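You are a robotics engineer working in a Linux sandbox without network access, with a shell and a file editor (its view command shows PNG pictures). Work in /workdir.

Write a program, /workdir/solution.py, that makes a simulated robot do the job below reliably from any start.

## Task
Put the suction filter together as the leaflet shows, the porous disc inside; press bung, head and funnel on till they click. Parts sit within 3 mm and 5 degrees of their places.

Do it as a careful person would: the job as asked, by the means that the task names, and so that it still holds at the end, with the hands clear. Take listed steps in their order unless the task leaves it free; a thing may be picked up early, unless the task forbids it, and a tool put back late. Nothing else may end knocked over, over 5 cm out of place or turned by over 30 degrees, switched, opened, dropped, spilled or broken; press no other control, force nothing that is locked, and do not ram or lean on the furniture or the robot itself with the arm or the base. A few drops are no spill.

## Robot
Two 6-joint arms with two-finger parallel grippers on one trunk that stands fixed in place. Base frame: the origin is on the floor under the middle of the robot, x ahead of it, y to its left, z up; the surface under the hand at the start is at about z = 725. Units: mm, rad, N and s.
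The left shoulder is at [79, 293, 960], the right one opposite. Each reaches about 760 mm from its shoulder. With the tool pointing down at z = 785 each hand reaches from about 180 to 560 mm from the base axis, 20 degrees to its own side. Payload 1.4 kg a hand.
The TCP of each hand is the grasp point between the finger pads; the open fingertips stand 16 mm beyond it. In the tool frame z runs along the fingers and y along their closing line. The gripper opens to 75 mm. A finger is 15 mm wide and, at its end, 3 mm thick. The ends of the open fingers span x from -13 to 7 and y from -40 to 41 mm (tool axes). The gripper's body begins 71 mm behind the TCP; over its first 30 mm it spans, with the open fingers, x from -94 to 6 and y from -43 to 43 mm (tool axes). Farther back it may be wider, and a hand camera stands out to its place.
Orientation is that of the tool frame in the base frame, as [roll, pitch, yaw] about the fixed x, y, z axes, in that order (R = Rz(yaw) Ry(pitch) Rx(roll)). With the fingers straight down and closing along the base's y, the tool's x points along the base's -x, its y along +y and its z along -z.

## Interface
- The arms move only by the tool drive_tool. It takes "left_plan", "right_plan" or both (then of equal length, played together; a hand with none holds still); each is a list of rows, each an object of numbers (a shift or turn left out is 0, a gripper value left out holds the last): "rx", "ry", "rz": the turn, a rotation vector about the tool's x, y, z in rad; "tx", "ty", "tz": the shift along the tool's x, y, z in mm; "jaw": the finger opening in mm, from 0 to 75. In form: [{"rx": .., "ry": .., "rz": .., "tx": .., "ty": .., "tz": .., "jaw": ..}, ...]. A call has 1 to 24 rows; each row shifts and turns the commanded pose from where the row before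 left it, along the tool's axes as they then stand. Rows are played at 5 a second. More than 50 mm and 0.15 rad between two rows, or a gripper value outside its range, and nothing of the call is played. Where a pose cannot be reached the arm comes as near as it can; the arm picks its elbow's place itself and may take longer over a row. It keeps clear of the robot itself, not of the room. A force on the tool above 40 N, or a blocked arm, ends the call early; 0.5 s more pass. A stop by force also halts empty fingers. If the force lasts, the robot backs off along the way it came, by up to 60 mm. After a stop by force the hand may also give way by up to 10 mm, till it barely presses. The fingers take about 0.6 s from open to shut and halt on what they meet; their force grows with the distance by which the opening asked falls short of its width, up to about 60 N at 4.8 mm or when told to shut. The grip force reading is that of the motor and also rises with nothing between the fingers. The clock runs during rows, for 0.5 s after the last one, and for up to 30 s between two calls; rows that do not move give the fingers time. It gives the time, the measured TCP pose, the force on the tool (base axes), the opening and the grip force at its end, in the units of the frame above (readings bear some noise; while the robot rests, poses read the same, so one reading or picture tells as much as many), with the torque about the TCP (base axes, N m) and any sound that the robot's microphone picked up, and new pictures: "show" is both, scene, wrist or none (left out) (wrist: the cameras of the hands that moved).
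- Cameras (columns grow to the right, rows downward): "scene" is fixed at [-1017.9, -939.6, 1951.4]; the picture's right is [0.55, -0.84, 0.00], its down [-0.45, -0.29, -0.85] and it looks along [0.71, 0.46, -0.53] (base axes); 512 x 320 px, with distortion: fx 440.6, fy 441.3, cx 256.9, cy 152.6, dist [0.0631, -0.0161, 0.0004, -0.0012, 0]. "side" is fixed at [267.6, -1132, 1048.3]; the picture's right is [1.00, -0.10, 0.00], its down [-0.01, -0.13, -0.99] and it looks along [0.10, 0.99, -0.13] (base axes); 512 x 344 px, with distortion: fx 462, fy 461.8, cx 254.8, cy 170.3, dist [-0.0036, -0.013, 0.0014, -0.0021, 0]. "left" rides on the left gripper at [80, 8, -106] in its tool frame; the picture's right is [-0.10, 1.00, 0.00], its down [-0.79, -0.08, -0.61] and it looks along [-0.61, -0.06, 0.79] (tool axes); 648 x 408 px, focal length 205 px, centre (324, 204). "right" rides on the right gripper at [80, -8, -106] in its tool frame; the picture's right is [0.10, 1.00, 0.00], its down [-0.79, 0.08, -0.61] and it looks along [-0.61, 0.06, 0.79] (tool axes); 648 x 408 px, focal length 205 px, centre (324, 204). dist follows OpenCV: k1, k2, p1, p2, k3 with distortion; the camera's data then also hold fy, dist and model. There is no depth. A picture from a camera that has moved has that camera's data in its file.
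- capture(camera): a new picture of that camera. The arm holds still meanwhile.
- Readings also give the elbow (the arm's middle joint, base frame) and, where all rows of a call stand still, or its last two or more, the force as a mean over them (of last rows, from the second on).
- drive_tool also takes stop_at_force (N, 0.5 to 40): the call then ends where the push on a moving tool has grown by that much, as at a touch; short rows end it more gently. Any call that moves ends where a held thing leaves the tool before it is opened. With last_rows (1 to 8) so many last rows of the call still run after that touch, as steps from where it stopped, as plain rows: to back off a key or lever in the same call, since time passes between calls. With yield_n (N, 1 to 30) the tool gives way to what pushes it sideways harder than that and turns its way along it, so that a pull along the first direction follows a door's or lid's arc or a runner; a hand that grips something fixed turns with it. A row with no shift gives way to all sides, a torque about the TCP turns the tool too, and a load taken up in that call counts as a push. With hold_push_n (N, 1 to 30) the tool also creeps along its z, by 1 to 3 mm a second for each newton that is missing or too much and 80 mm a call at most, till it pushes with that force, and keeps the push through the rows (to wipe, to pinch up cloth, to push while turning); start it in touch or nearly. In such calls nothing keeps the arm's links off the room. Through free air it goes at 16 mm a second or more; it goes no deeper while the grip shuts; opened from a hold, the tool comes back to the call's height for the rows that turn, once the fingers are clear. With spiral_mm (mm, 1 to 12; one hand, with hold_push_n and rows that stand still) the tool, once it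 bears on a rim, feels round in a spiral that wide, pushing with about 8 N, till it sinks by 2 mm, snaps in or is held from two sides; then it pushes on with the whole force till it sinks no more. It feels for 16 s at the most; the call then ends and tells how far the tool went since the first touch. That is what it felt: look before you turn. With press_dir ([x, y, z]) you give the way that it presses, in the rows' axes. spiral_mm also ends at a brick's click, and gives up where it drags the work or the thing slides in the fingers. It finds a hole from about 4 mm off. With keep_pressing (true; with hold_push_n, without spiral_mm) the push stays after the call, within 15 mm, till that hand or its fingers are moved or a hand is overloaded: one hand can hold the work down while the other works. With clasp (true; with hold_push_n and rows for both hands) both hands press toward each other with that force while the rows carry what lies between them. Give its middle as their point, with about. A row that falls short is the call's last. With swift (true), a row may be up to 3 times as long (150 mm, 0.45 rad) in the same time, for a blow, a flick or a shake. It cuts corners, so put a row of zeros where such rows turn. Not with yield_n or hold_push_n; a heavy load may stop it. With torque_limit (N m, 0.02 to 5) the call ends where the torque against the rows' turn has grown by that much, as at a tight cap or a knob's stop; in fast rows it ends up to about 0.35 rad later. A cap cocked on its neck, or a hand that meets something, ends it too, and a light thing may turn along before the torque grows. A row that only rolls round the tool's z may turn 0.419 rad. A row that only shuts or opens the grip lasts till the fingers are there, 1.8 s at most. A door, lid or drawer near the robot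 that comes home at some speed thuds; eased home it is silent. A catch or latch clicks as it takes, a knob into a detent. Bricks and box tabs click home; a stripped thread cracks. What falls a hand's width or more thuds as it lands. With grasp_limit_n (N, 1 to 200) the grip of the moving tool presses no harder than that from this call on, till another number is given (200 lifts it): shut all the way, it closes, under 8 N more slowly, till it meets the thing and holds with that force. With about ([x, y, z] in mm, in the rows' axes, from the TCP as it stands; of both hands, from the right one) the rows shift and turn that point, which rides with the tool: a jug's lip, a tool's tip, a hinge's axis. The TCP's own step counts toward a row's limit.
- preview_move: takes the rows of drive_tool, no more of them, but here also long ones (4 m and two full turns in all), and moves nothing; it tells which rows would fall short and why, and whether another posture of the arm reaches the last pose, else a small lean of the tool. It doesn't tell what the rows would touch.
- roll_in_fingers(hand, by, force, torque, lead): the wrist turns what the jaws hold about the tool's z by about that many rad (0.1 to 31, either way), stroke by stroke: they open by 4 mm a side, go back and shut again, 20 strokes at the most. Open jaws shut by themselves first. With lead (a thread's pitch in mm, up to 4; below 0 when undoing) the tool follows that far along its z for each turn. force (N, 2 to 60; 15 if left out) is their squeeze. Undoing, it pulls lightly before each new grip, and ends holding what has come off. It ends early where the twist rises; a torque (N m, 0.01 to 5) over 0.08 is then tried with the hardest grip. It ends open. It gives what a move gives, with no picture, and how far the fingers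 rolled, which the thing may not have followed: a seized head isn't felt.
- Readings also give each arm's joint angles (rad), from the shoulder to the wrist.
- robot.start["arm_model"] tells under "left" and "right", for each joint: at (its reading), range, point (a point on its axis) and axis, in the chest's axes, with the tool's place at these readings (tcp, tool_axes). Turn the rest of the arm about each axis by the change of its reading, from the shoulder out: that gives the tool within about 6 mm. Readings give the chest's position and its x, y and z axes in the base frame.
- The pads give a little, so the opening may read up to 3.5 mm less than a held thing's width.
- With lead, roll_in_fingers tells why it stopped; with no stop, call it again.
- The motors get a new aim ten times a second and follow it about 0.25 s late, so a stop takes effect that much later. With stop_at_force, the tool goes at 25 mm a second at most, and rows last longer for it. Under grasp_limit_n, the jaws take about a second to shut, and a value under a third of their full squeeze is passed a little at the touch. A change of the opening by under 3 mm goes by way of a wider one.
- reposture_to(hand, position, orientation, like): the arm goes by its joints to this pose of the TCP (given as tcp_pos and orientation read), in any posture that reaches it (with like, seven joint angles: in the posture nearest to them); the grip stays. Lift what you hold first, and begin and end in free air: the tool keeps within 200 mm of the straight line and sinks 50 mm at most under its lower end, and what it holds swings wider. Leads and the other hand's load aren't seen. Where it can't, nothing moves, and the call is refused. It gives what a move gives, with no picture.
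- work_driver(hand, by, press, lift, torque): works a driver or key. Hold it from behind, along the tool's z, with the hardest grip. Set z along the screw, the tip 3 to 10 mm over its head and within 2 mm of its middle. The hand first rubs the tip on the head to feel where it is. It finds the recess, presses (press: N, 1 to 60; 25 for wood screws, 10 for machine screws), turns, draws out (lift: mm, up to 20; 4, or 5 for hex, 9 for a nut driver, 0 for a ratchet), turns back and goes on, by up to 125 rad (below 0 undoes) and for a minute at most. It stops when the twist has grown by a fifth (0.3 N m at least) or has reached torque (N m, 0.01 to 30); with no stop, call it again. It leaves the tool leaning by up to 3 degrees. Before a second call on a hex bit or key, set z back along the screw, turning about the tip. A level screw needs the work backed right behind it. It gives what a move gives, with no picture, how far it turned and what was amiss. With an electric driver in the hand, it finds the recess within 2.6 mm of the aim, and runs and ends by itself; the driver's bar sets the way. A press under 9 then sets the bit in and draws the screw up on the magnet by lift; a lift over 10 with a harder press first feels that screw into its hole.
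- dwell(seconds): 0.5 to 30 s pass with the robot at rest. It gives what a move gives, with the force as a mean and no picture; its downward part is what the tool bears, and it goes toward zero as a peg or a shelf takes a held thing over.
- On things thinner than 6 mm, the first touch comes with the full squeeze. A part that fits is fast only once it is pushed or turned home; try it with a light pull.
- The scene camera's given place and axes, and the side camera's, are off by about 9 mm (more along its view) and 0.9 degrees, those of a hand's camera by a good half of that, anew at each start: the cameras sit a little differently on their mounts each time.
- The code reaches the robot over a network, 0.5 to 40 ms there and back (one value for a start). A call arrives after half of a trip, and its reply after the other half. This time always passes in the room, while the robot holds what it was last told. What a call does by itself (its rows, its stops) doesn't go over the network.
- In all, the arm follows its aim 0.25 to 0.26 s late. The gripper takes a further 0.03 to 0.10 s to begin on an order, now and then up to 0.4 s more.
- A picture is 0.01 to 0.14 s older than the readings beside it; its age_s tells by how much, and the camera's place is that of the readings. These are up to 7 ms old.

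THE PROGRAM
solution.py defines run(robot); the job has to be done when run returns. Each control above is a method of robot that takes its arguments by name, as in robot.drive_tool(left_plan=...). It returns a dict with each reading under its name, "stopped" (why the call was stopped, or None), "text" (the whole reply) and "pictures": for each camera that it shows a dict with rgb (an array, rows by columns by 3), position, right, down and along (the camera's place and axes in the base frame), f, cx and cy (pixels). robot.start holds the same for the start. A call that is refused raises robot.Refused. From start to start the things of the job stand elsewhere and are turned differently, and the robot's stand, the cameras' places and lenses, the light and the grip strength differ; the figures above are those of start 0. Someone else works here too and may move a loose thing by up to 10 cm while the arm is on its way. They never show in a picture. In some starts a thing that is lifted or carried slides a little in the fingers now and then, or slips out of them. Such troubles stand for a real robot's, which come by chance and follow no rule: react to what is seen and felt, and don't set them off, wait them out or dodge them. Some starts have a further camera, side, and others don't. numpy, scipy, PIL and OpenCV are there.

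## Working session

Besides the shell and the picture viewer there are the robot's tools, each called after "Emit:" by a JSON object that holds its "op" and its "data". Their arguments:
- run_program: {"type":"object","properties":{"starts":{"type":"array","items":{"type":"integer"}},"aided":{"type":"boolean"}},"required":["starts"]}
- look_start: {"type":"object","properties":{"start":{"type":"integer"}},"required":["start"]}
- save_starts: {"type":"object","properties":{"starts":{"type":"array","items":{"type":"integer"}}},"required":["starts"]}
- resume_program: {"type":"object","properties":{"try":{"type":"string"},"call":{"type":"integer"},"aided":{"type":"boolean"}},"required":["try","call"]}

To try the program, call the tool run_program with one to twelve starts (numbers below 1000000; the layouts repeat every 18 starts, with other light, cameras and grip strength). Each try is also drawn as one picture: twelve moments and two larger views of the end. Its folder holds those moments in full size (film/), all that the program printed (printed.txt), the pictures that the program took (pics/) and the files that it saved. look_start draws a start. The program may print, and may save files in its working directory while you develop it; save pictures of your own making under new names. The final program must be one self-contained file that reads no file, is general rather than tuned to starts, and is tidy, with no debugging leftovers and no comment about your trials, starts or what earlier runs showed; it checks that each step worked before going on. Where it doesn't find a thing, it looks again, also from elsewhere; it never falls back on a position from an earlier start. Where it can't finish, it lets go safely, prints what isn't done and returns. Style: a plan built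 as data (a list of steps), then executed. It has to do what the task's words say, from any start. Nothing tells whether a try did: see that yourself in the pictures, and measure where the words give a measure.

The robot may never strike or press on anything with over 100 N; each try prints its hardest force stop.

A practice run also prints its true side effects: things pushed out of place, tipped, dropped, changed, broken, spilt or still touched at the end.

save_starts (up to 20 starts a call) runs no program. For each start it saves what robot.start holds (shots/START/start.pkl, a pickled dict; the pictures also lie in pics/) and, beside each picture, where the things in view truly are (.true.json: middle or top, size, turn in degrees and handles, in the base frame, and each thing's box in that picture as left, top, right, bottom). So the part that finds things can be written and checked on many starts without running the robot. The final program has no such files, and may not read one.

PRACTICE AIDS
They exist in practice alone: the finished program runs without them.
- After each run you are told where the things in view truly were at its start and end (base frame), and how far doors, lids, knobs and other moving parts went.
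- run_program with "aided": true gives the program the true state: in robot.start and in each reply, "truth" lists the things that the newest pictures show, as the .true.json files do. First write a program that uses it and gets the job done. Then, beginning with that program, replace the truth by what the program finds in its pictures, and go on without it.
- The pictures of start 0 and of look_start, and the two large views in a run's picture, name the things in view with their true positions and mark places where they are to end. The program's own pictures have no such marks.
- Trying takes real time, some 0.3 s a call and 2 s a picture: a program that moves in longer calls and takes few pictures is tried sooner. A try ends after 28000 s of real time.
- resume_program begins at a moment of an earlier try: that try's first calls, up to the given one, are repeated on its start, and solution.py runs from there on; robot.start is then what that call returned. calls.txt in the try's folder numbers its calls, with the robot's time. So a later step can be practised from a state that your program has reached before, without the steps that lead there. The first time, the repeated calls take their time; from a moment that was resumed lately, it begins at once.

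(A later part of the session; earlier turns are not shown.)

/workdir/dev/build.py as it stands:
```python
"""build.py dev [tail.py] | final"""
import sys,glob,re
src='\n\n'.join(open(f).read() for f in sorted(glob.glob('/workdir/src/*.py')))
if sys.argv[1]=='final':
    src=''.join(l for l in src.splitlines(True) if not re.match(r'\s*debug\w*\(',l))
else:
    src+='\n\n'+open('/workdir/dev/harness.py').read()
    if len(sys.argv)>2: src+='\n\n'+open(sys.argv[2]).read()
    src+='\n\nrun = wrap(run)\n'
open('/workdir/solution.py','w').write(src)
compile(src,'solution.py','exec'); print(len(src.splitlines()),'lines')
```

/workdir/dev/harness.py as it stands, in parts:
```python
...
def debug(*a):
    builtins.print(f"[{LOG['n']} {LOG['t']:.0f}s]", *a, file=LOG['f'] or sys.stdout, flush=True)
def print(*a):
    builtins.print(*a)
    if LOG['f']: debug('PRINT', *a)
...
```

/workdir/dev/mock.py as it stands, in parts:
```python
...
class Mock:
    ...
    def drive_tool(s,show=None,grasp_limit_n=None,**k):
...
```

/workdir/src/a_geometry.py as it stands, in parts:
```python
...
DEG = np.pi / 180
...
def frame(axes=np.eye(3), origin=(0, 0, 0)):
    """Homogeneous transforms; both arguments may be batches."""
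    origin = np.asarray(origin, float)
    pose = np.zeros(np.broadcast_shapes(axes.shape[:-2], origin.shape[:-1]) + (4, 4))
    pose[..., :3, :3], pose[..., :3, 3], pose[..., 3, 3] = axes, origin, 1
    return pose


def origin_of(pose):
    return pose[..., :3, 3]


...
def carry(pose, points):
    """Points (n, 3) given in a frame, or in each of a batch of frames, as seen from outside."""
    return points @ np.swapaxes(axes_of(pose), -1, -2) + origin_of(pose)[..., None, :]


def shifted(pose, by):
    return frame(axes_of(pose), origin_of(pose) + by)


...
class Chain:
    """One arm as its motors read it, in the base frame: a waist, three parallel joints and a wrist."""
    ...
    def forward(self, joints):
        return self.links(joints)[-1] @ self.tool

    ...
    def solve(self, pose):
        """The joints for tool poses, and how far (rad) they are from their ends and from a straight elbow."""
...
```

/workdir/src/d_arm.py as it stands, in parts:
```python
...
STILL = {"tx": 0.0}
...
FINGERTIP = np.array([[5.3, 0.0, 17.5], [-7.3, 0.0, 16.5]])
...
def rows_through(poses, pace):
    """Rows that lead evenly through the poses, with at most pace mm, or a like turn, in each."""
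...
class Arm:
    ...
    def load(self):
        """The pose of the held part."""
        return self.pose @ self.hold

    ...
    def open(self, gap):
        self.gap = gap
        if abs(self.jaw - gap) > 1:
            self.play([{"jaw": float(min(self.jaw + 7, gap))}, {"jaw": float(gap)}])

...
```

View /workdir/v/a.png

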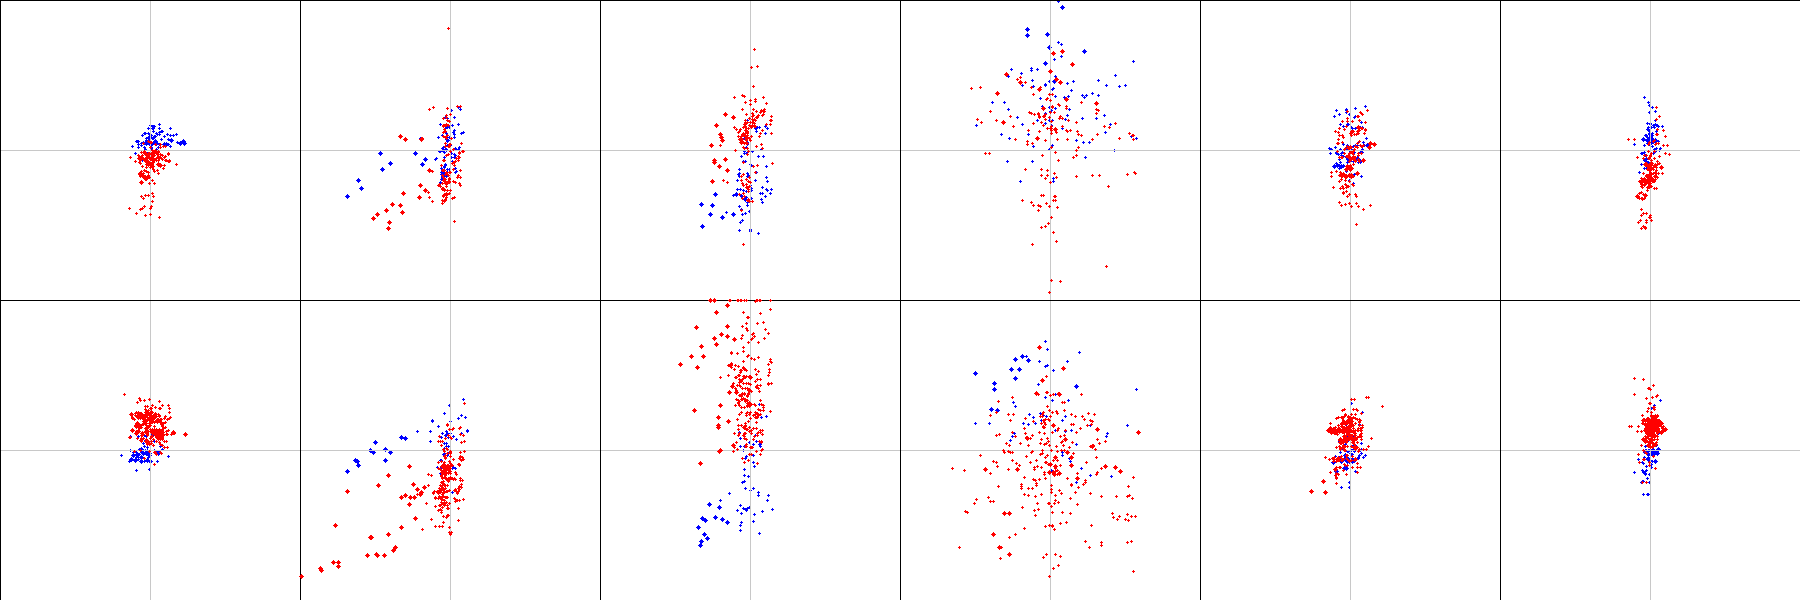

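```bash
cd /workdir/dev && python - <<'E'
import numpy as np
np.set_printoptions(suppress=True,linewidth=200,precision=2,floatmode='fixed',sign=' ')
for run,h,a,b in (('017_start16','right',143,161),('017_start16','left',258,270),('017_start13','right',102,114),('017_start13','left',44,53)):
    A=np.load(f'/tmp/st_{run}_{h}.npy'); A=A[(A[:,0]>=a)&(A[:,0]<=b)]
    print(run,h)
    for x in A: print(int(x[0]),x[1:7],x[7:13],round(x[13],1))
E
```

```text
017_start16 right
143 [ 0.57 -1.09  2.75 -1.31  0.48  0.46] [ 0.13 -0.09 -0.39 -0.34 -0.02  0.03] -0.1
144 [ 0.63 -1.21  2.96 -1.80  0.50  0.51] [-0.18 -0.45 -0.85 -0.66  0.07  0.02] 0.3
145 [ 0.56 -1.27  3.08 -1.45  0.47  0.46] [ 0.12 -0.48 -0.76 -0.54 -0.02  0.05] 0.5
146 [ 0.57 -1.33  3.09 -1.41  0.48  0.46] [-0.14 -1.80 -1.30 -0.46 -0.00 -0.00] 3.2
147 [ 0.59 -1.27  2.55 -0.81  0.49  0.48] [-0.12 -0.99 -0.23  0.28  0.07 -0.03] 2.3
148 [ 0.54 -1.63  2.92 -1.05  0.46  0.43] [-0.08 -3.67 -2.36 -0.61  0.00 -0.01] 6.9
149 [ 0.50 -1.75  2.94 -1.05  0.31  0.35] [-0.07 -4.39 -2.63 -0.53 -0.07  0.03] 8.5
150 [ 0.54 -1.68  2.40 -0.48  0.33  0.39] [-0.12 -3.78 -1.48  0.37 -0.02 -0.00] 8.1
151 [ 0.59 -1.76  2.29 -0.40  0.29  0.43] [ 0.08 -4.83 -2.22  0.13 -0.10  0.04] 10.0
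152 [ 0.61 -1.75  2.07 -0.36  0.44  0.50] [-0.16 -4.91 -1.47  0.94 -0.05 -0.00] 11.0
153 [ 0.59 -1.75  1.86 -0.26  0.32  0.48] [-0.12 -5.53 -2.37  0.29 -0.04  0.07] 11.6
154 [ 0.63 -1.93  2.05 -0.38  0.33  0.51] [-0.05 -7.41 -3.54 -0.00 -0.11  0.04] 15.1
155 [ 0.59 -1.87  1.72 -0.12  0.32  0.48] [-0.05 -7.46 -3.26  0.29 -0.14  0.06] 15.5
156 [ 0.62 -1.88  1.56  0.05  0.33  0.51] [ 0.02 -7.77 -3.13  0.57 -0.14 -0.01] 16.4
157 [ 0.55 -2.00  1.56  0.18  0.35  0.55] [-0.10 -8.60 -3.89  0.21 -0.13  0.02] 17.8
158 [ 0.55 -1.97  1.37  0.35  0.30  0.44] [-0.15 -8.65 -3.48  0.63 -0.13  0.07] 18.4
159 [ 0.58 -2.10  1.43  0.42  0.31  0.47] [-0.25 -9.92 -4.61  0.05 -0.09  0.05] 20.3
160 [ 0.60 -1.18  2.53 -2.02  0.21  0.49] [-0.00  0.56  1.37  1.11  0.01  0.01] -0.0
161 [ 0.41 -0.58  2.66 -1.98  0.17  0.42] [ 0.17  0.73  0.42  0.05 -0.04  0.01] -1.5
017_start16 left
258 [-0.04  0.28 -0.95  0.32 -0.08  0.07] [-0.18 -0.19 -0.00  0.07  0.01  0.04] 0.4
259 [-0.08  0.61 -0.93  0.72 -0.10 -0.02] [-0.38 -0.35 -0.64 -0.46  0.10 -0.03] 0.4
260 [-0.16  0.47 -0.73  0.44 -0.10 -0.03] [-0.15 -1.15 -1.37 -0.81  0.06 -0.01] 1.7
261 [-0.19  0.39 -1.01  0.80 -0.12 -0.06] [-0.27 -0.78 -0.87 -0.49  0.09  0.02] 1.2
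262 [-0.18  0.30 -0.85  0.43 -0.17 -0.06] [-0.12 -2.19 -1.97 -0.99  0.00  0.01] 3.5
263 [-0.19  0.20 -0.95  0.65 -0.17 -0.06] [ 0.01 -2.98 -2.03 -0.70 -0.02  0.02] 5.2
264 [-0.17  0.02 -0.91  0.68 -0.16 -0.06] [-0.03 -4.28 -2.67 -0.78 -0.07  0.05] 7.7
265 [-0.16 -0.04 -1.18  1.00 -0.15 -0.05] [-0.24 -5.13 -3.00 -0.74 -0.02  0.04] 9.4
266 [-0.17 -0.18 -1.22  1.06 -0.15 -0.06] [-0.19 -4.31 -1.49  0.36  0.02  0.03] 8.7
267 [-0.10 -0.26 -1.41  1.35 -0.10 -0.01] [-0.22 -6.12 -3.04 -0.41 -0.03  0.02] 11.5
268 [-0.19 -0.36 -1.52  1.50 -0.14  0.00] [-0.11 -6.82 -3.21 -0.29 -0.07  0.06] 13.0
269 [-0.09  0.23 -1.03  0.40 -0.15 -0.00] [-0.01 -0.70  0.84  1.04 -0.03 -0.00] 2.0
270 [-0.09  0.47 -1.40  0.42 -0.14 -0.01] [ 0.01  0.04  0.61  0.54 -0.04  0.01] 0.3
017_start13 right
102 [-0.16 -0.64  0.45  0.41 -0.41 -0.21] [ 0.06 -0.42 -0.30 -0.09 -0.04  0.01] 0.8
103 [-0.17 -0.59  0.19  0.74 -0.39 -0.23] [ 0.05 -0.78 -0.29  0.12 -0.06  0.01] 1.9
104 [-0.26 -0.68  0.18  0.85 -0.43 -0.31] [ 0.13 -1.65 -0.64  0.22 -0.05  0.01] 4.0
105 [-0.25 -0.79  0.26  0.77 -0.44 -0.30] [ 0.02 -2.06 -0.41  0.61 -0.02  0.08] 5.4
106 [-0.21 -0.93  0.17  1.00 -0.42 -0.26] [-0.02 -3.30 -1.83 -0.14 -0.00  0.04] 7.3
107 [-0.18 -0.91 -0.16  1.42 -0.40 -0.24] [-0.06 -3.86 -1.64  0.29  0.05 -0.02] 9.1
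108 [-0.27 -1.08 -0.17  1.61 -0.43 -0.32] [ 0.03 -4.87 -2.39  0.05  0.01 -0.00] 11.0
109 [-0.24 -1.01 -0.27  1.64 -0.42 -0.30] [ 0.12 -4.26 -2.01  0.16 -0.05  0.01] 9.9
110 [-0.14 -1.21  0.20  1.13 -0.32 -0.25] [ 0.03 -4.02 -1.88  0.14 -0.02 -0.03] 9.3
111 [-0.14 -1.30  0.25  1.18 -0.32 -0.25] [-0.05 -4.13 -1.99  0.08  0.00  0.00] 9.5
112 [-0.14 -1.13  0.07  1.30 -0.30 -0.25] [ 0.02 -5.12 -2.56  0.01  0.01 -0.02] 11.7
113 [-0.08 -0.66  0.59  0.19 -0.29 -0.19] [ 0.02 -0.34  0.87  0.93 -0.01  0.05] 1.9
114 [-0.14 -0.73  0.85 -0.00 -0.32 -0.24] [ 0.01 -0.04  0.37  0.35 -0.03  0.05] 0.5
017_start13 left
44 [ 0.10 -0.06 -1.07  1.71 -0.28  0.13] [ 0.19 -2.33 -1.12 -0.00 -0.10  0.01] 5.2
45 [ 0.09 -0.22 -1.13  1.93 -0.28  0.12] [ 0.22 -3.94 -1.86 -0.04 -0.06  0.00] 8.7
46 [ 0.14 -0.06 -0.74  1.45 -0.26  0.16] [ 0.08 -4.63 -2.28 -0.06 -0.09  0.04] 10.4
47 [ 0.21 -0.16 -0.83  1.64 -0.20  0.18] [-0.01 -1.65 -0.28  0.46  0.07 -0.05] 4.4
48 [ 0.16 -0.32 -0.92  1.90 -0.14  0.19] [ 0.29 -4.53 -2.50 -0.30  0.05  0.01] 9.9
49 [ 0.11 -0.51 -0.90  2.01 -0.04  0.14] [ 0.46 -6.09 -3.25 -0.30  0.03  0.01] 13.4
50 [ 0.11 -0.63 -1.08  2.38 -0.04  0.14] [ 0.40 -5.93 -2.65  0.17  0.08 -0.01] 13.7
51 [ 0.14 -0.77 -1.27  2.77  0.08  0.17] [ 0.45 -6.87 -3.16  0.11  0.12 -0.01] 15.8
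52 [ 0.13 -0.14 -0.73  1.47  0.08  0.15] [ 0.37 -0.91  0.82  1.12 -0.02 -0.02] 3.7
53 [ 0.06 -0.25 -0.25  0.36  0.01  0.18] [ 0.27 -0.28  0.07  0.16 -0.13  0.01] 0.8
```

```bash
cd /workdir && sed -n '1,6p;115,120p;143,147p' runs/017_start16/calls.txt | cut -c1-150; python - <<'E'
import pickle
n,k,r=pickle.load(open('/workdir/runs/017_start16/log.pkl','rb'))
print(r['arm_model']['right'], r['chest position'])
E
```

```text
1 3.5 s drive_tool
2 5.0 s drive_tool
3 6.0 s drive_tool
4 8.2 s drive_tool
5 9.8 s drive_tool
6 10.7 s drive_tool
115 195.7 s drive_tool
116 197.7 s drive_tool
117 199.6 s drive_tool
118 201.0 s drive_tool
119 202.3 s drive_tool
120 203.6 s drive_tool
143 240.2 s drive_tool
144 242.4 s drive_tool
145 243.7 s drive_tool
146 245.1 s drive_tool
147 246.4 s drive_tool
{'at': [0.35308, 0.33737, 0.0, 1.50919, 1.28683, 1.56451, 0.34558], 'range': [[-2.58309, 3.01942], [-1.53589, 2.05949], [0.0, 0.0], [0.03491, 3.05433], [-1.53589, 1.53589], [0.03491, 3.10669], [-2.05949, 2.05949]], 'point': [[60.0, -300.0, -40.9], [78.8, -293.1, 0.0], [78.8, -293.1, 0.0], [160.7, -262.8, 249.1], [397.3, -175.7, 240.2], [434.9, -161.8, 166.5], [398.1, -175.2, 130.9]], 'axis': [[0.0, 0.0, 1.0], [-0.3458, 0.9383, 0.0], [0.0, 0.0, 0.0], [-0.3458, 0.9383, 0.0], [-0.3458, 0.9383, 0.0], [-0.9383, -0.3458, -0.0083], [0.0056, 0.0088, -0.9999]], 'slides': [False, False, False, False, False, False, False], 'tcp': [354.8, -174.3, -0.4], 'tool_axes': [[-1.0, -0.0076, -0.0057], [-0.0076, 0.9999, 0.0087], [0.0056, 0.0088, -0.9999]]} [-0.0, 0.1, 960.1]
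```

```bash
cd /workdir && cat > dev/x_wrist.py <<'E'
import pickle
def run(robot):
    h='right'; st=robot.start
    model=MODEL
    ch=Chain(model,[0,0.1,960.1])
    def rd(r): return frame(Rotation.from_euler('xyz',r[h+'_orientation']).as_matrix(),r[h+'_tcp_pos'])
    p0=rd(st); cmd=shifted(p0,[0,0,-14.])
    def show(r,tag):
        p=rd(r); debug(tag,(carry(p,FINGERTIP[:1])-carry(p0,FINGERTIP[:1]))[0],(ch.solve(p)[0]-ch.solve(p0)[0])/DEG,r[h+'_mean force'],r[h+'_ft_torque'],r.get('heard'))
    tot=0
    for d in [0.7]*10+[-1.4]*5:
        q=ch.solve(cmd)[0]; q[3]+=d*DEG; new=ch.forward(q); tot+=d
        r=robot.drive_tool(right_plan=rows_through([cmd,new],20)+[STILL]*2); debug(origin_of(new-cmd)); cmd=new; show(r,round(tot,1))
E
python - <<'E'
import pickle
n,k,r=pickle.load(open('/workdir/runs/017_start16/log.pkl','rb'))
s=open('/workdir/dev/x_wrist.py').read().replace('import pickle\n','MODEL=%r\n'%r['arm_model']['right'])
open('/workdir/dev/x_wrist.py','w').write(s)
E
python dev/build.py dev dev/x_wrist.py
```

```text
1675 lines
```

Emit:
{"op": "resume_program", "data": {"try": "017_start16", "call": 159}}

```text
start 16: the program ran to its end; ended at 280 s after 15 calls; force stops 0; side effects: filter head is still touched; picture: runs/018_start16/film.png
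truly, at the start (base frame, mm): porous disc middle [396.0, 94.0, 735.0], turned 117.0 degrees; funnel lid middle [389.0, -87.0, 739.0], turned -175.0 degrees; rubber bung middle [464.0, -86.0, 747.0], turned 9.0 degrees; filter head middle [377.0, -304.0, 753.0], turned 161.0 degrees; filter funnel middle [560.0, 134.0, 770.0], turned 47.0 degrees; filter set board middle [530.0, -60.0, 743.0], turned -90.0 degrees; suction foot middle [557.0, -60.0, 762.0], turned -90.0 degrees
truly, at the end (base frame, mm): porous disc middle [397.0, 94.0, 735.0], turned 117.0 degrees; funnel lid middle [389.0, -87.0, 739.0], turned -175.0 degrees; rubber bung middle [556.0, -59.0, 790.0], turned 2.0 degrees; filter head middle [557.0, -59.0, 804.0], turned -179.0 degrees; filter funnel middle [561.0, 134.0, 770.0], turned 47.0 degrees; suction foot middle [558.0, -59.0, 762.0], turned -90.0 degrees; filter set board middle [531.0, -60.0, 743.0], turned -90.0 degrees; suction filter leaflet middle [805.0, -199.0, 858.0], turned -99.0 degrees
truly, parts that move: brown sample box left front ear turns from 90 (shut) to 0 (open) degrees: 0 at the start, 0 to 0 on the way, 0 at the end
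```

```bash
cd /workdir && cat runs/018_start16/out.txt | awk 'NR<3 || NR%2==0'
```

```text
[0 262s] TEXT heard: snap
[1 264s] [-2.58 -1.22 -0.87]
[2 265s] [-2.59 -1.22 -0.83]
[3 266s] [-2.6  -1.23 -0.8 ]
[4 267s] [-2.61 -1.23 -0.76]
[5 268s] [-2.62 -1.24 -0.73]
[6 269s] [-2.62 -1.24 -0.69]
[7 270s] [-2.63 -1.24 -0.66]
[8 272s] [-2.64 -1.24 -0.62]
[9 273s] [-2.65 -1.25 -0.59]
[10 274s] [-2.65 -1.25 -0.55]
[11 275s] [5.35 2.39 1.13]
[12 276s] [5.32 2.38 1.27]
[13 277s] [5.29 2.37 1.41]
[14 278s] [5.26 2.35 1.55]
[15 280s] [5.22 2.34 1.7 ]
[15 280s] cpu 0.05875293600000003
```

```bash
cd /workdir && cat runs/018_start16/out.txt | awk 'NR>2 && NR%2==1'
```

```text
[1 264s] 0.7 [ 0.09 -0.67 -0.1 ] [-0.11 -0.05  0.12 -0.07 -0.14 -0.05] [-7.89, -3.49, 18.92] [0.0, -0.04, -0.02] None
[2 265s] 1.4 [-0.17 -0.23 -0.21] [-0.02  0.21 -0.41  0.43 -0.04 -0.07] [-8.5, -4.47, 18.53] [-0.01, -0.04, 0.01] None
[3 266s] 2.1 [-0.58 -0.6  -0.31] [-0.07  0.07 -0.11  0.28 -0.12 -0.01] [-6.38, -3.51, 19.37] [0.0, -0.02, -0.01] None
[4 267s] 2.8 [-1.01 -0.35 -0.22] [ 0.01  0.18 -0.39  0.62  0.    0.01] [-7.16, -3.42, 17.88] [-0.01, -0.05, 0.01] None
[5 268s] 3.5 [-1.03 -1.63 -0.42] [-0.15  0.04 -0.09  0.45 -0.13 -0.03] [-3.49, -2.21, 19.72] [0.01, -0.03, 0.04] None
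[6 269s] 4.2 [-1.51 -1.65 -0.62] [-0.09 -0.08  0.17  0.31 -0.02 -0.03] [-5.0, -2.65, 18.22] [-0.01, -0.05, 0.04] None
[7 270s] 4.9 [-1.95 -1.36 -0.73] [-0.05 -0.01  0.04  0.5  -0.05 -0.1 ] [-3.51, -1.97, 17.92] [0.01, -0.03, 0.04] None
[8 272s] 5.6 [-1.71 -2.35 -0.92] [-0.16 -0.19  0.45  0.15 -0.05 -0.09] [-1.95, -0.78, 18.89] [-0.04, -0.07, 0.01] None
[9 273s] 6.3 [-2.15 -1.96 -0.83] [-0.11 -0.13  0.27  0.38 -0.08 -0.14] [-1.31, -0.73, 17.92] [0.0, -0.06, 0.01] None
[10 274s] 7.0 [-2.82 -2.04 -0.76] [-0.09  0.36 -0.81  1.55 -0.09 -0.18] [-3.63, -1.51, 15.72] [0.0, -0.11, 0.0] None
[11 275s] 5.6 [-2.58 -1.28 -0.64] [-0.02 -0.04  0.02  0.65 -0.06 -0.12] [-2.15, -0.85, 17.23] [-0.02, -0.11, -0.01] None
[12 276s] 4.2 [-1.64 -1.87 -0.64] [-0.16  0.33 -0.7   1.18 -0.19 -0.14] [-5.91, -2.69, 16.84] [-0.04, -0.09, -0.01] None
[13 277s] 2.8 [-1.26 -1.84 -0.83] [-0.17  0.11 -0.16  0.57 -0.17 -0.1 ] [-5.24, -2.19, 19.22] [-0.06, -0.01, 0.03] None
[14 278s] 1.4 [-0.93 -1.32 -0.72] [-0.13  0.12 -0.16  0.45 -0.15 -0.06] [-4.26, -2.45, 19.61] [-0.07, 0.01, -0.01] None
[15 280s] 0.0 [-0.51 -0.72 -0.72] [-0.09  0.23 -0.35  0.47 -0.13 -0.03] [-9.17, -4.01, 18.33] [-0.01, 0.0, -0.01] None
```

```bash
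cd /workdir && cat dev/mock.py | head -150
```

```text
"""mock.py SEED [p_drop] [p_slide]: crude stand-in for the robot, for logic tests only"""
import os; os.environ['OMP_NUM_THREADS']='1'; os.environ['OPENBLAS_NUM_THREADS']='1'
import glob,pickle,json,sys
for f in sorted(glob.glob('/workdir/src/*.py'))+['/workdir/dev/harness.py']: exec(compile(open(f).read(),f,'exec'))
BUDGET=3000
class Mock:
    class Refused(Exception): pass
    def __init__(s,n,drop=0,slide=0):
        s.rng=np.random.default_rng(n); s.drop,s.slide=drop,slide; d=f'/workdir/shots/{n%36}'
        st=s.st=pickle.load(open(d+'/start.pkl','rb')); T={}
        for m in (n%18,n%18+18):
            for f in glob.glob(f'/workdir/shots/{m}/pics/*.true.json'):
                j=json.load(open(f)); j=j['things'] if isinstance(j,dict) else j
                for t in j: T[t['name']]=t
        b=T['filter set board']['centre']; s.B=frame(origin=(b[0],b[1],725)); s.P={FOOT:frame(origin=FOOT_AT)}; s.fixed=[FOOT]; s.on=[FOOT]
        for p in PARTS:
            t=T.get(TN[p.name],{'centre':[b[0]-70,b[1]-60,0],'tilt':0}); c=np.array(t['centre'])-origin_of(s.B)
            s.P[p]=p.shape.resting(c,s.rest_axis(p,tilted(t.get('tilt',0),12)[-1 if t.get('tilt',0) in (0,180) else s.rng.integers(12)]))
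        s.H=('left','right'); s.ch={h:Chain(st['arm_model'][h],st['chest position']) for h in s.H}
        s.cmd={h:frame(Rotation.from_euler('xyz',st[h+'_orientation']).as_matrix(),st[h+'_tcp_pos']) for h in s.H}; s.read=dict(s.cmd)
        s.mount={h:inverse(s.cmd[h])@camera_pose(st['pictures'][h]) for h in s.H}; s.jaw={h:75. for h in s.H}; s.held={h:None for h in s.H}; s.F={h:0 for h in s.H}; s.t=0; s.heard=[]; s.hits=0
        s.start=dict(st,**s.reply(s.H))
    def rest_axis(s,p,a):
        t=min((0,)+p.rests,key=lambda r:abs(r-angle_between(a,UP)/DEG))*DEG
        return UP*np.cos(t)+unit(a*[1,1,0]+1e-9)*[1,1,0]*np.sin(t)
    def tool(s,h): return inverse(s.B)@s.read[h]
    def render(s,h):
        cam=s.tool(h)@s.mount[h]; e=origin_of(cam); u,v=np.meshgrid(np.arange(648),np.arange(408))
        R=unit(np.dstack([(u-323.5)/205,(v-203.5)/205,u*0+1]))@axes_of(cam).T; im=np.zeros((408,648,3),np.float32)+[190,185,178]; Z=np.full((408,648),np.inf)
        dn=R[...,2]<-1e-3; im[~dn]=[20,90,150]
        for z in (0,4,8):
            q=e+R*((z-e[2])/np.minimum(R[...,2],-1e-3))[...,None]; im[dn&(abs(q[...,:2])<BOARD_HALF).all(-1)]=[55,120,90]
        for z in (8,15,22):
            q=e+R*((z-e[2])/np.minimum(R[...,2],-1e-3))[...,None]; im[dn&(abs(q[...,:2]-FOOT_AT[:2])<FOOT_HALF).all(-1)]=[110,108,112]
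        C=np.array([[170,45,35],[25,75,160],[210,165,20],[205,190,150],[215,213,210],[170,170,175],[0,0,0],[25,50,100]])
        for sh,p in FIXTURES+[(k.shape,p) for k,p in s.P.items()]:
            c=sh.middle(p)-e; m=R@unit(c)>np.cos(np.arcsin(min(1,np.hypot(sh.radius,sh.height/2)/norm(c))))
            if not m.any(): continue
            le=(e-origin_of(p))@axes_of(p); lr=R[m]@axes_of(p); d,col=sh.cast(le,lr); ok=d<Z[m]; q=le+lr[ok]*d[ok,None]
            flat=abs(q[:,2:]-sh.corners[:,1]).min(1)<.01; inw=dot(q[:,:2],lr[ok,:2])>0
            idx=tuple(a[ok] for a in np.nonzero(m)); Z[idx]=d[ok]; im[idx]=C[col[ok]]*np.where(flat,1,np.where(inw,.5,.7))[:,None]
        sd=1 if h=='left' else -1
        for o,g in zip(FINGER_OUTLINES,(1,-1)):
            l=((o+[0,g*(s.jaw[h]-75)/2,0])*[1,sd,1]-origin_of(s.mount[h]))@axes_of(s.mount[h]); k=np.zeros((408,648),np.uint8)
            cv2.fillPoly(k,[((l[:,:2]/l[:,2:]*205+[323.5,203.5])*16).round().astype(np.int32)],1,8,4); im[(k>0)&(Z>260)]=35
        im=cv2.GaussianBlur(im,(0,0),.8)+s.rng.normal(0,1.5,im.shape); c=s.read[h]@s.mount[h]
        return dict(rgb=np.clip(im,0,255).astype(np.uint8),position=origin_of(c),right=c[:3,0],down=c[:3,1],along=c[:3,2],f=205,cx=324,cy=204)
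    def reply(s,show=(),stopped=None,text=''):
        r=dict(time=s.t,stopped=stopped,text=text,pictures={h:s.render(h) for h in show})
        for h in s.H: r.update({h+'_tcp_pos':origin_of(s.read[h]),h+'_orientation':Rotation.from_matrix(axes_of(s.read[h])).as_euler('xyz'),h+'_grip_width':s.jaw[h],h+'_grip_force':0,h+'_wrist_force':[0,0,s.F[h]],h+'_ft_torque':[0,0,0]})
        if s.heard: r['heard']=', '.join(s.heard); r['text']+='heard: '+r['heard']; s.heard=[]
        r['truth']=[dict(name=TN[k.name],centre=k.shape.middle(s.B@p).round(1),tilt=round(angle_between(axis_of(p),UP)/DEG)) for k,p in s.P.items()]+[dict(name='filter set board',centre=origin_of(s.B))]
        return r
    def seat(s,p): return s.P[p.base]@frame(origin=p.seat*UP)
    def release(s,h,fall=False):
        p,_=s.held[h]; s.held[h]=None; q=s.P[p]
        if not fall and p.base in s.on and norm(origin_of(q-s.seat(p))[:2])<3: s.P[p]=shifted(s.seat(p),UP*(p.clicks and p not in s.fixed)); s.on.append(p); return
        c=p.shape.middle(q); a=axis_of(q)
        while fall:
            c=p.shape.middle(q)+s.rng.normal(0,40,3); a=unit(s.rng.normal(0,1,3)+UP*.7); c[2]=20
            if min(sh.distance(o,c) for sh,o in FIXTURES+[(k.shape,o) for k,o in s.P.items() if k is not p])>42 and box_distance(c[:2],FOOT_AT[:2],FOOT_HALF)>35: break
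        s.P[p]=p.shape.resting(c,s.rest_axis(p,a)); debug('MOCK released',p.name,fall,p.shape.middle(q),p.shape.middle(s.P[p]),axis_of(s.P[p]))
    def preview_move(s,**k): return dict(text='ok',pictures={})
    def drive_tool(s,show=None,grasp_limit_n=None,**k):
        (key,rows),=k.items(); h=key[:-5]; assert 1<=len(rows)<=24; json.dumps(rows)
        for row in rows:
            v=np.array([row.get(a,0.) for a in ROW_KEYS]); assert norm(v[:3])<=.15 and norm(v[3:])<=50 and 0<=row.get('jaw',0)<=75
            s.t+=.2; new=s.cmd[h]@nudged(frame(),v)
            if s.ch[h].solve(new)[1]<-.02: s.cmd[h]=s.read[h]; return s.reply(text='out of reach')
            s.cmd[h]=s.read[h]=new; t=s.tool(h); lag=0; pressed=None
            if 'jaw' in row:
                if row['jaw']>0 and s.held[h]: s.release(h)
                if row['jaw']==0 and not s.held[h]:
                    s.jaw[h]=0.
                    for p in PARTS:
                        ys=np.arange(-37,37.1,.25); g=np.array([[[x,y,z] for y in ys] for x in (-7,-1,5) for z in (0,6,12,16)]); ins=(p.shape.distance(s.P[p],carry(t,g.reshape(-1,3)))<0).reshape(12,-1).any(0)
                        if ins.any():
                            s.jaw[h]=np.ptp(ys[ins])-1.5; s.held[h]=(p,shifted(inverse(t)@s.P[p],np.array([0,-ys[ins].mean(),0]))); assert p not in s.fixed
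                            if p in s.on: s.on.remove(p)
                            s.way=0; s.ev=s.rng.choice(['drop','slide',''],p=[s.drop,s.slide,1-s.drop-s.slide]); s.at=s.rng.uniform(10,150)
                elif not s.held[h]: s.jaw[h]=row['jaw']
            if s.held[h]:
                p,hold=s.held[h]; q=t@hold; s.way+=norm(v[3:])
                if s.ev and s.way>s.at:
                    if s.ev=='drop': s.release(h,True); s.jaw[h]=0.; return s.reply(stopped='held thing left')
                    s.ev=''; hold=inverse(t)@shifted(q,-s.rng.uniform(3,11)*UP); s.held[h]=(p,hold); debug('MOCK slid'); q=t@hold
                off=norm(origin_of(q-s.seat(p))[:2])
                if off<30: lag=origin_of(s.seat(p)-q)[2]+(p.entry if off>(3 if p.entry>7 else 1.2) else 5 if p is BUNG else 0); pressed=p if off<3 and p is not BUNG else None
                else: r=carry(q,p.shape.rims); lag=(ground_height(r)-r[:,2]).max()
            else:
                top=s.on[-1]; tip=carry(t,FINGERTIP)
                if top.top and norm((tip[0]-FOOT_AT)[:2])<8 and s.jaw[h]<2*top.top[0]+1: lag=origin_of(s.P[top])[2]+top.top[1]-tip[:,2].min(); pressed=top
            lag=max(lag,0); s.read[h]=shifted(new,.82*lag*UP); s.F[h]=1.4*lag
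            if s.held[h]: s.P[p]=shifted(q,lag*UP)
            if pressed and pressed.clicks and lag>2.5 and pressed not in s.fixed: s.fixed.append(pressed); s.heard.append('snap'); s.P[pressed]=s.seat(pressed)
            pts=carry(s.tool(h),hand_bulk(s.jaw[h],1 if h=='left' else -1)[:,:3]); mine=s.held[h] and s.held[h][0]
            for nm,sh,o in [('fix',)+x for x in FIXTURES]+[(k.name,k.shape,o) for k,o in s.P.items() if k is not mine and k is not pressed and not (mine is DISC and k is HEAD)]:
                if sh.distance(o,pts).min()<-1.5: debug('MOCK HIT',nm); s.hits+=1
        s.t+=.5
        return s.reply([h] if show else ())
if __name__=='__main__':
    for n in eval(sys.argv[1]):
        os.makedirs(f'/tmp/m{n}',exist_ok=True); os.chdir(f'/tmp/m{n}'); LOG['n']=0; builtins.print('==',n)
        m=Mock(n,*map(float,sys.argv[2:])); t=time.time(); wrap(run)(m); os.remove('log.pkl'); builtins.print('  on',[p.name for p in m.on],len(m.fixed),'hits',m.hits,'calls',LOG['n'],'t',round(m.t),'cpu',round(time.time()-t))
```

```bash
cd /workdir && for r in 017_start16 016_start0 016_start1 016_start4 016_start13 015_start0 015_start1; do echo $r; awk '/STEP put the bung/{f=1} f&&/ push/{print} /pushed/{if(f) exit}' runs/$r/out.txt | cut -c1-100 | head -7; done
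```

```text
017_start16
[56 100s]   push 15.5 [ 0.02  0.03 16.65] [0.5  0.2  0.65] [-0.03, 0.03, -0.01]
[57 102s]   push 13.5 [-0.56 -0.07 13.51] [-2.35 -0.82  0.79] [0.0, 0.01, -0.01]
[58 103s]   push 11.5 [-0.37  0.12 12.24] [-0.41  0.24  0.96] [-0.01, 0.04, 0.01]
[59 104s]   push 9.5 [-0.26  0.41  9.69] [-1.95 -0.82  0.81] [-0.06, -0.01, 0.01]
[60 106s]   push 4.5 [-0.34  0.9   4.54] [-0.27 -0.33  1.22] [0.0, -0.02, 0.05]
[61 108s]   push 2.5 [-0.24  1.    3.93] [-1.74 -1.27  5.74] [0.05, 0.04, 0.04]
[62 109s]   push 0.5 [-0.44  1.2   3.53] [-1.55 -1.09  8.4 ] [0.05, 0.05, 0.02]
016_start0
[44 81s]   push 15.5 [-0.29  0.46 16.34] [ 3.98 -2.52 -0.87] [-0.03, 0.0, 0.01]
[45 82s]   push 13.5 [-0.58  0.56 15.41] [-0.91  0.24 -0.96] [-0.01, 0.01, -0.04]
[46 84s]   push 11.5 [-0.48  0.46 15.21] [-3.09  1.9  -0.13] [0.01, 0.03, -0.04]
[47 85s]   push 9.5 [-0.38  0.36 14.6 ] [-1.8   0.67  0.34] [-0.01, 0.04, 0.01]
[48 87s]   push 4.5 [-0.97 -0.26 10.02] [-0.01 -0.16  0.8 ] [0.01, 0.03, -0.04]
[49 88s]   push 2.5 [-0.76  0.26  8.21] [-2.08  1.42  0.75] [0.01, 0.03, -0.02]
[50 90s]   push 0.5 [-0.15  0.47  6.6 ] [-0.54  0.41  0.68] [0.0, 0.03, -0.02]
016_start1
[76 124s]   push 15.5 [-0.14  0.23 16.31] [ 3.12 -1.86 -0.62] [0.01, 0.03, 0.01]
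[77 125s]   push 13.5 [-0.34  0.04 15.41] [-0.63  0.79 -0.49] [0.0, 0.04, -0.02]
[78 127s]   push 11.5 [-0.33  0.05 14.11] [ 1.07 -0.89  0.77] [0.02, 0.0, -0.01]
[79 128s]   push 9.5 [-0.33  0.16 12.4 ] [ 0.78 -0.6   0.64] [0.01, 0.07, -0.03]
[80 130s]   push 4.5 [-0.81  0.1   7.09] [-3.15  2.59  0.52] [0.02, 0.03, 0.02]
[81 131s]   push 2.5 [-0.71 -0.09  5.88] [0.38 0.42 1.08] [0.03, 0.04, 0.0]
[82 132s]   push 0.5 [-0.91  0.31  4.28] [ 0.68 -0.77  2.76] [0.06, 0.02, -0.01]
016_start4
[43 80s]   push 15.5 [-0.39 -0.01 16.21] [-2.69  2.86 -0.05] [-0.01, 0.03, 0.01]
[44 81s]   push 13.5 [ 0.61 -0.   14.89] [-0.48  0.63  0.39] [-0.01, 0.0, -0.01]
[45 82s]   push 11.5 [-0.38 -0.25 12.2 ] [-0.72  0.61  0.77] [0.04, 0.08, -0.03]
[46 84s]   push 9.5 [ 0.03 -0.04 10.9 ] [-0.32 -0.04  1.09] [0.01, 0.02, 0.0]
[47 85s]   push 4.5 [ 0.05 -0.08  6.02] [ 0.47 -0.04  3.29] [-0.05, 0.15, 0.02]
[48 86s]   push 2.5 [0.14 0.22 5.72] [ 2.57 -1.89  8.77] [-0.05, 0.14, -0.03]
[49 88s]   push 0.5 [0.24 0.51 5.54] [-1.91  2.18  7.52] [-0.06, 0.15, -0.03]
016_start13
[40 77s]   push 15.5 [-0.91  0.29 15.21] [-1.69  1.71  0.27] [0.01, 0.05, -0.01]
[41 78s]   push 13.5 [-0.3  -0.79 14.71] [-0.03  0.29  0.85] [0.03, 0.02, -0.01]
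[42 80s]   push 11.5 [-0.4  -0.37 13.01] [0.31 0.28 2.62] [0.03, 0.02, -0.01]
[43 81s]   push 9.5 [-0.38  0.07  9.69] [-3.57  3.22  0.24] [0.0, 0.03, -0.01]
[44 83s]   push 4.5 [ 0.34 -0.27  5.67] [-0.88  0.94  2.62] [0.03, 0.03, -0.01]
[45 84s]   push 2.5 [0.43 0.24 5.38] [ 2.1  -2.03  8.11] [0.18, -0.07, -0.03]
[46 85s]   push 0.5 [0.82 0.96 4.39] [ 1.11 -2.03 10.55] [0.24, -0.09, 0.06]
015_start0
015_start1
```

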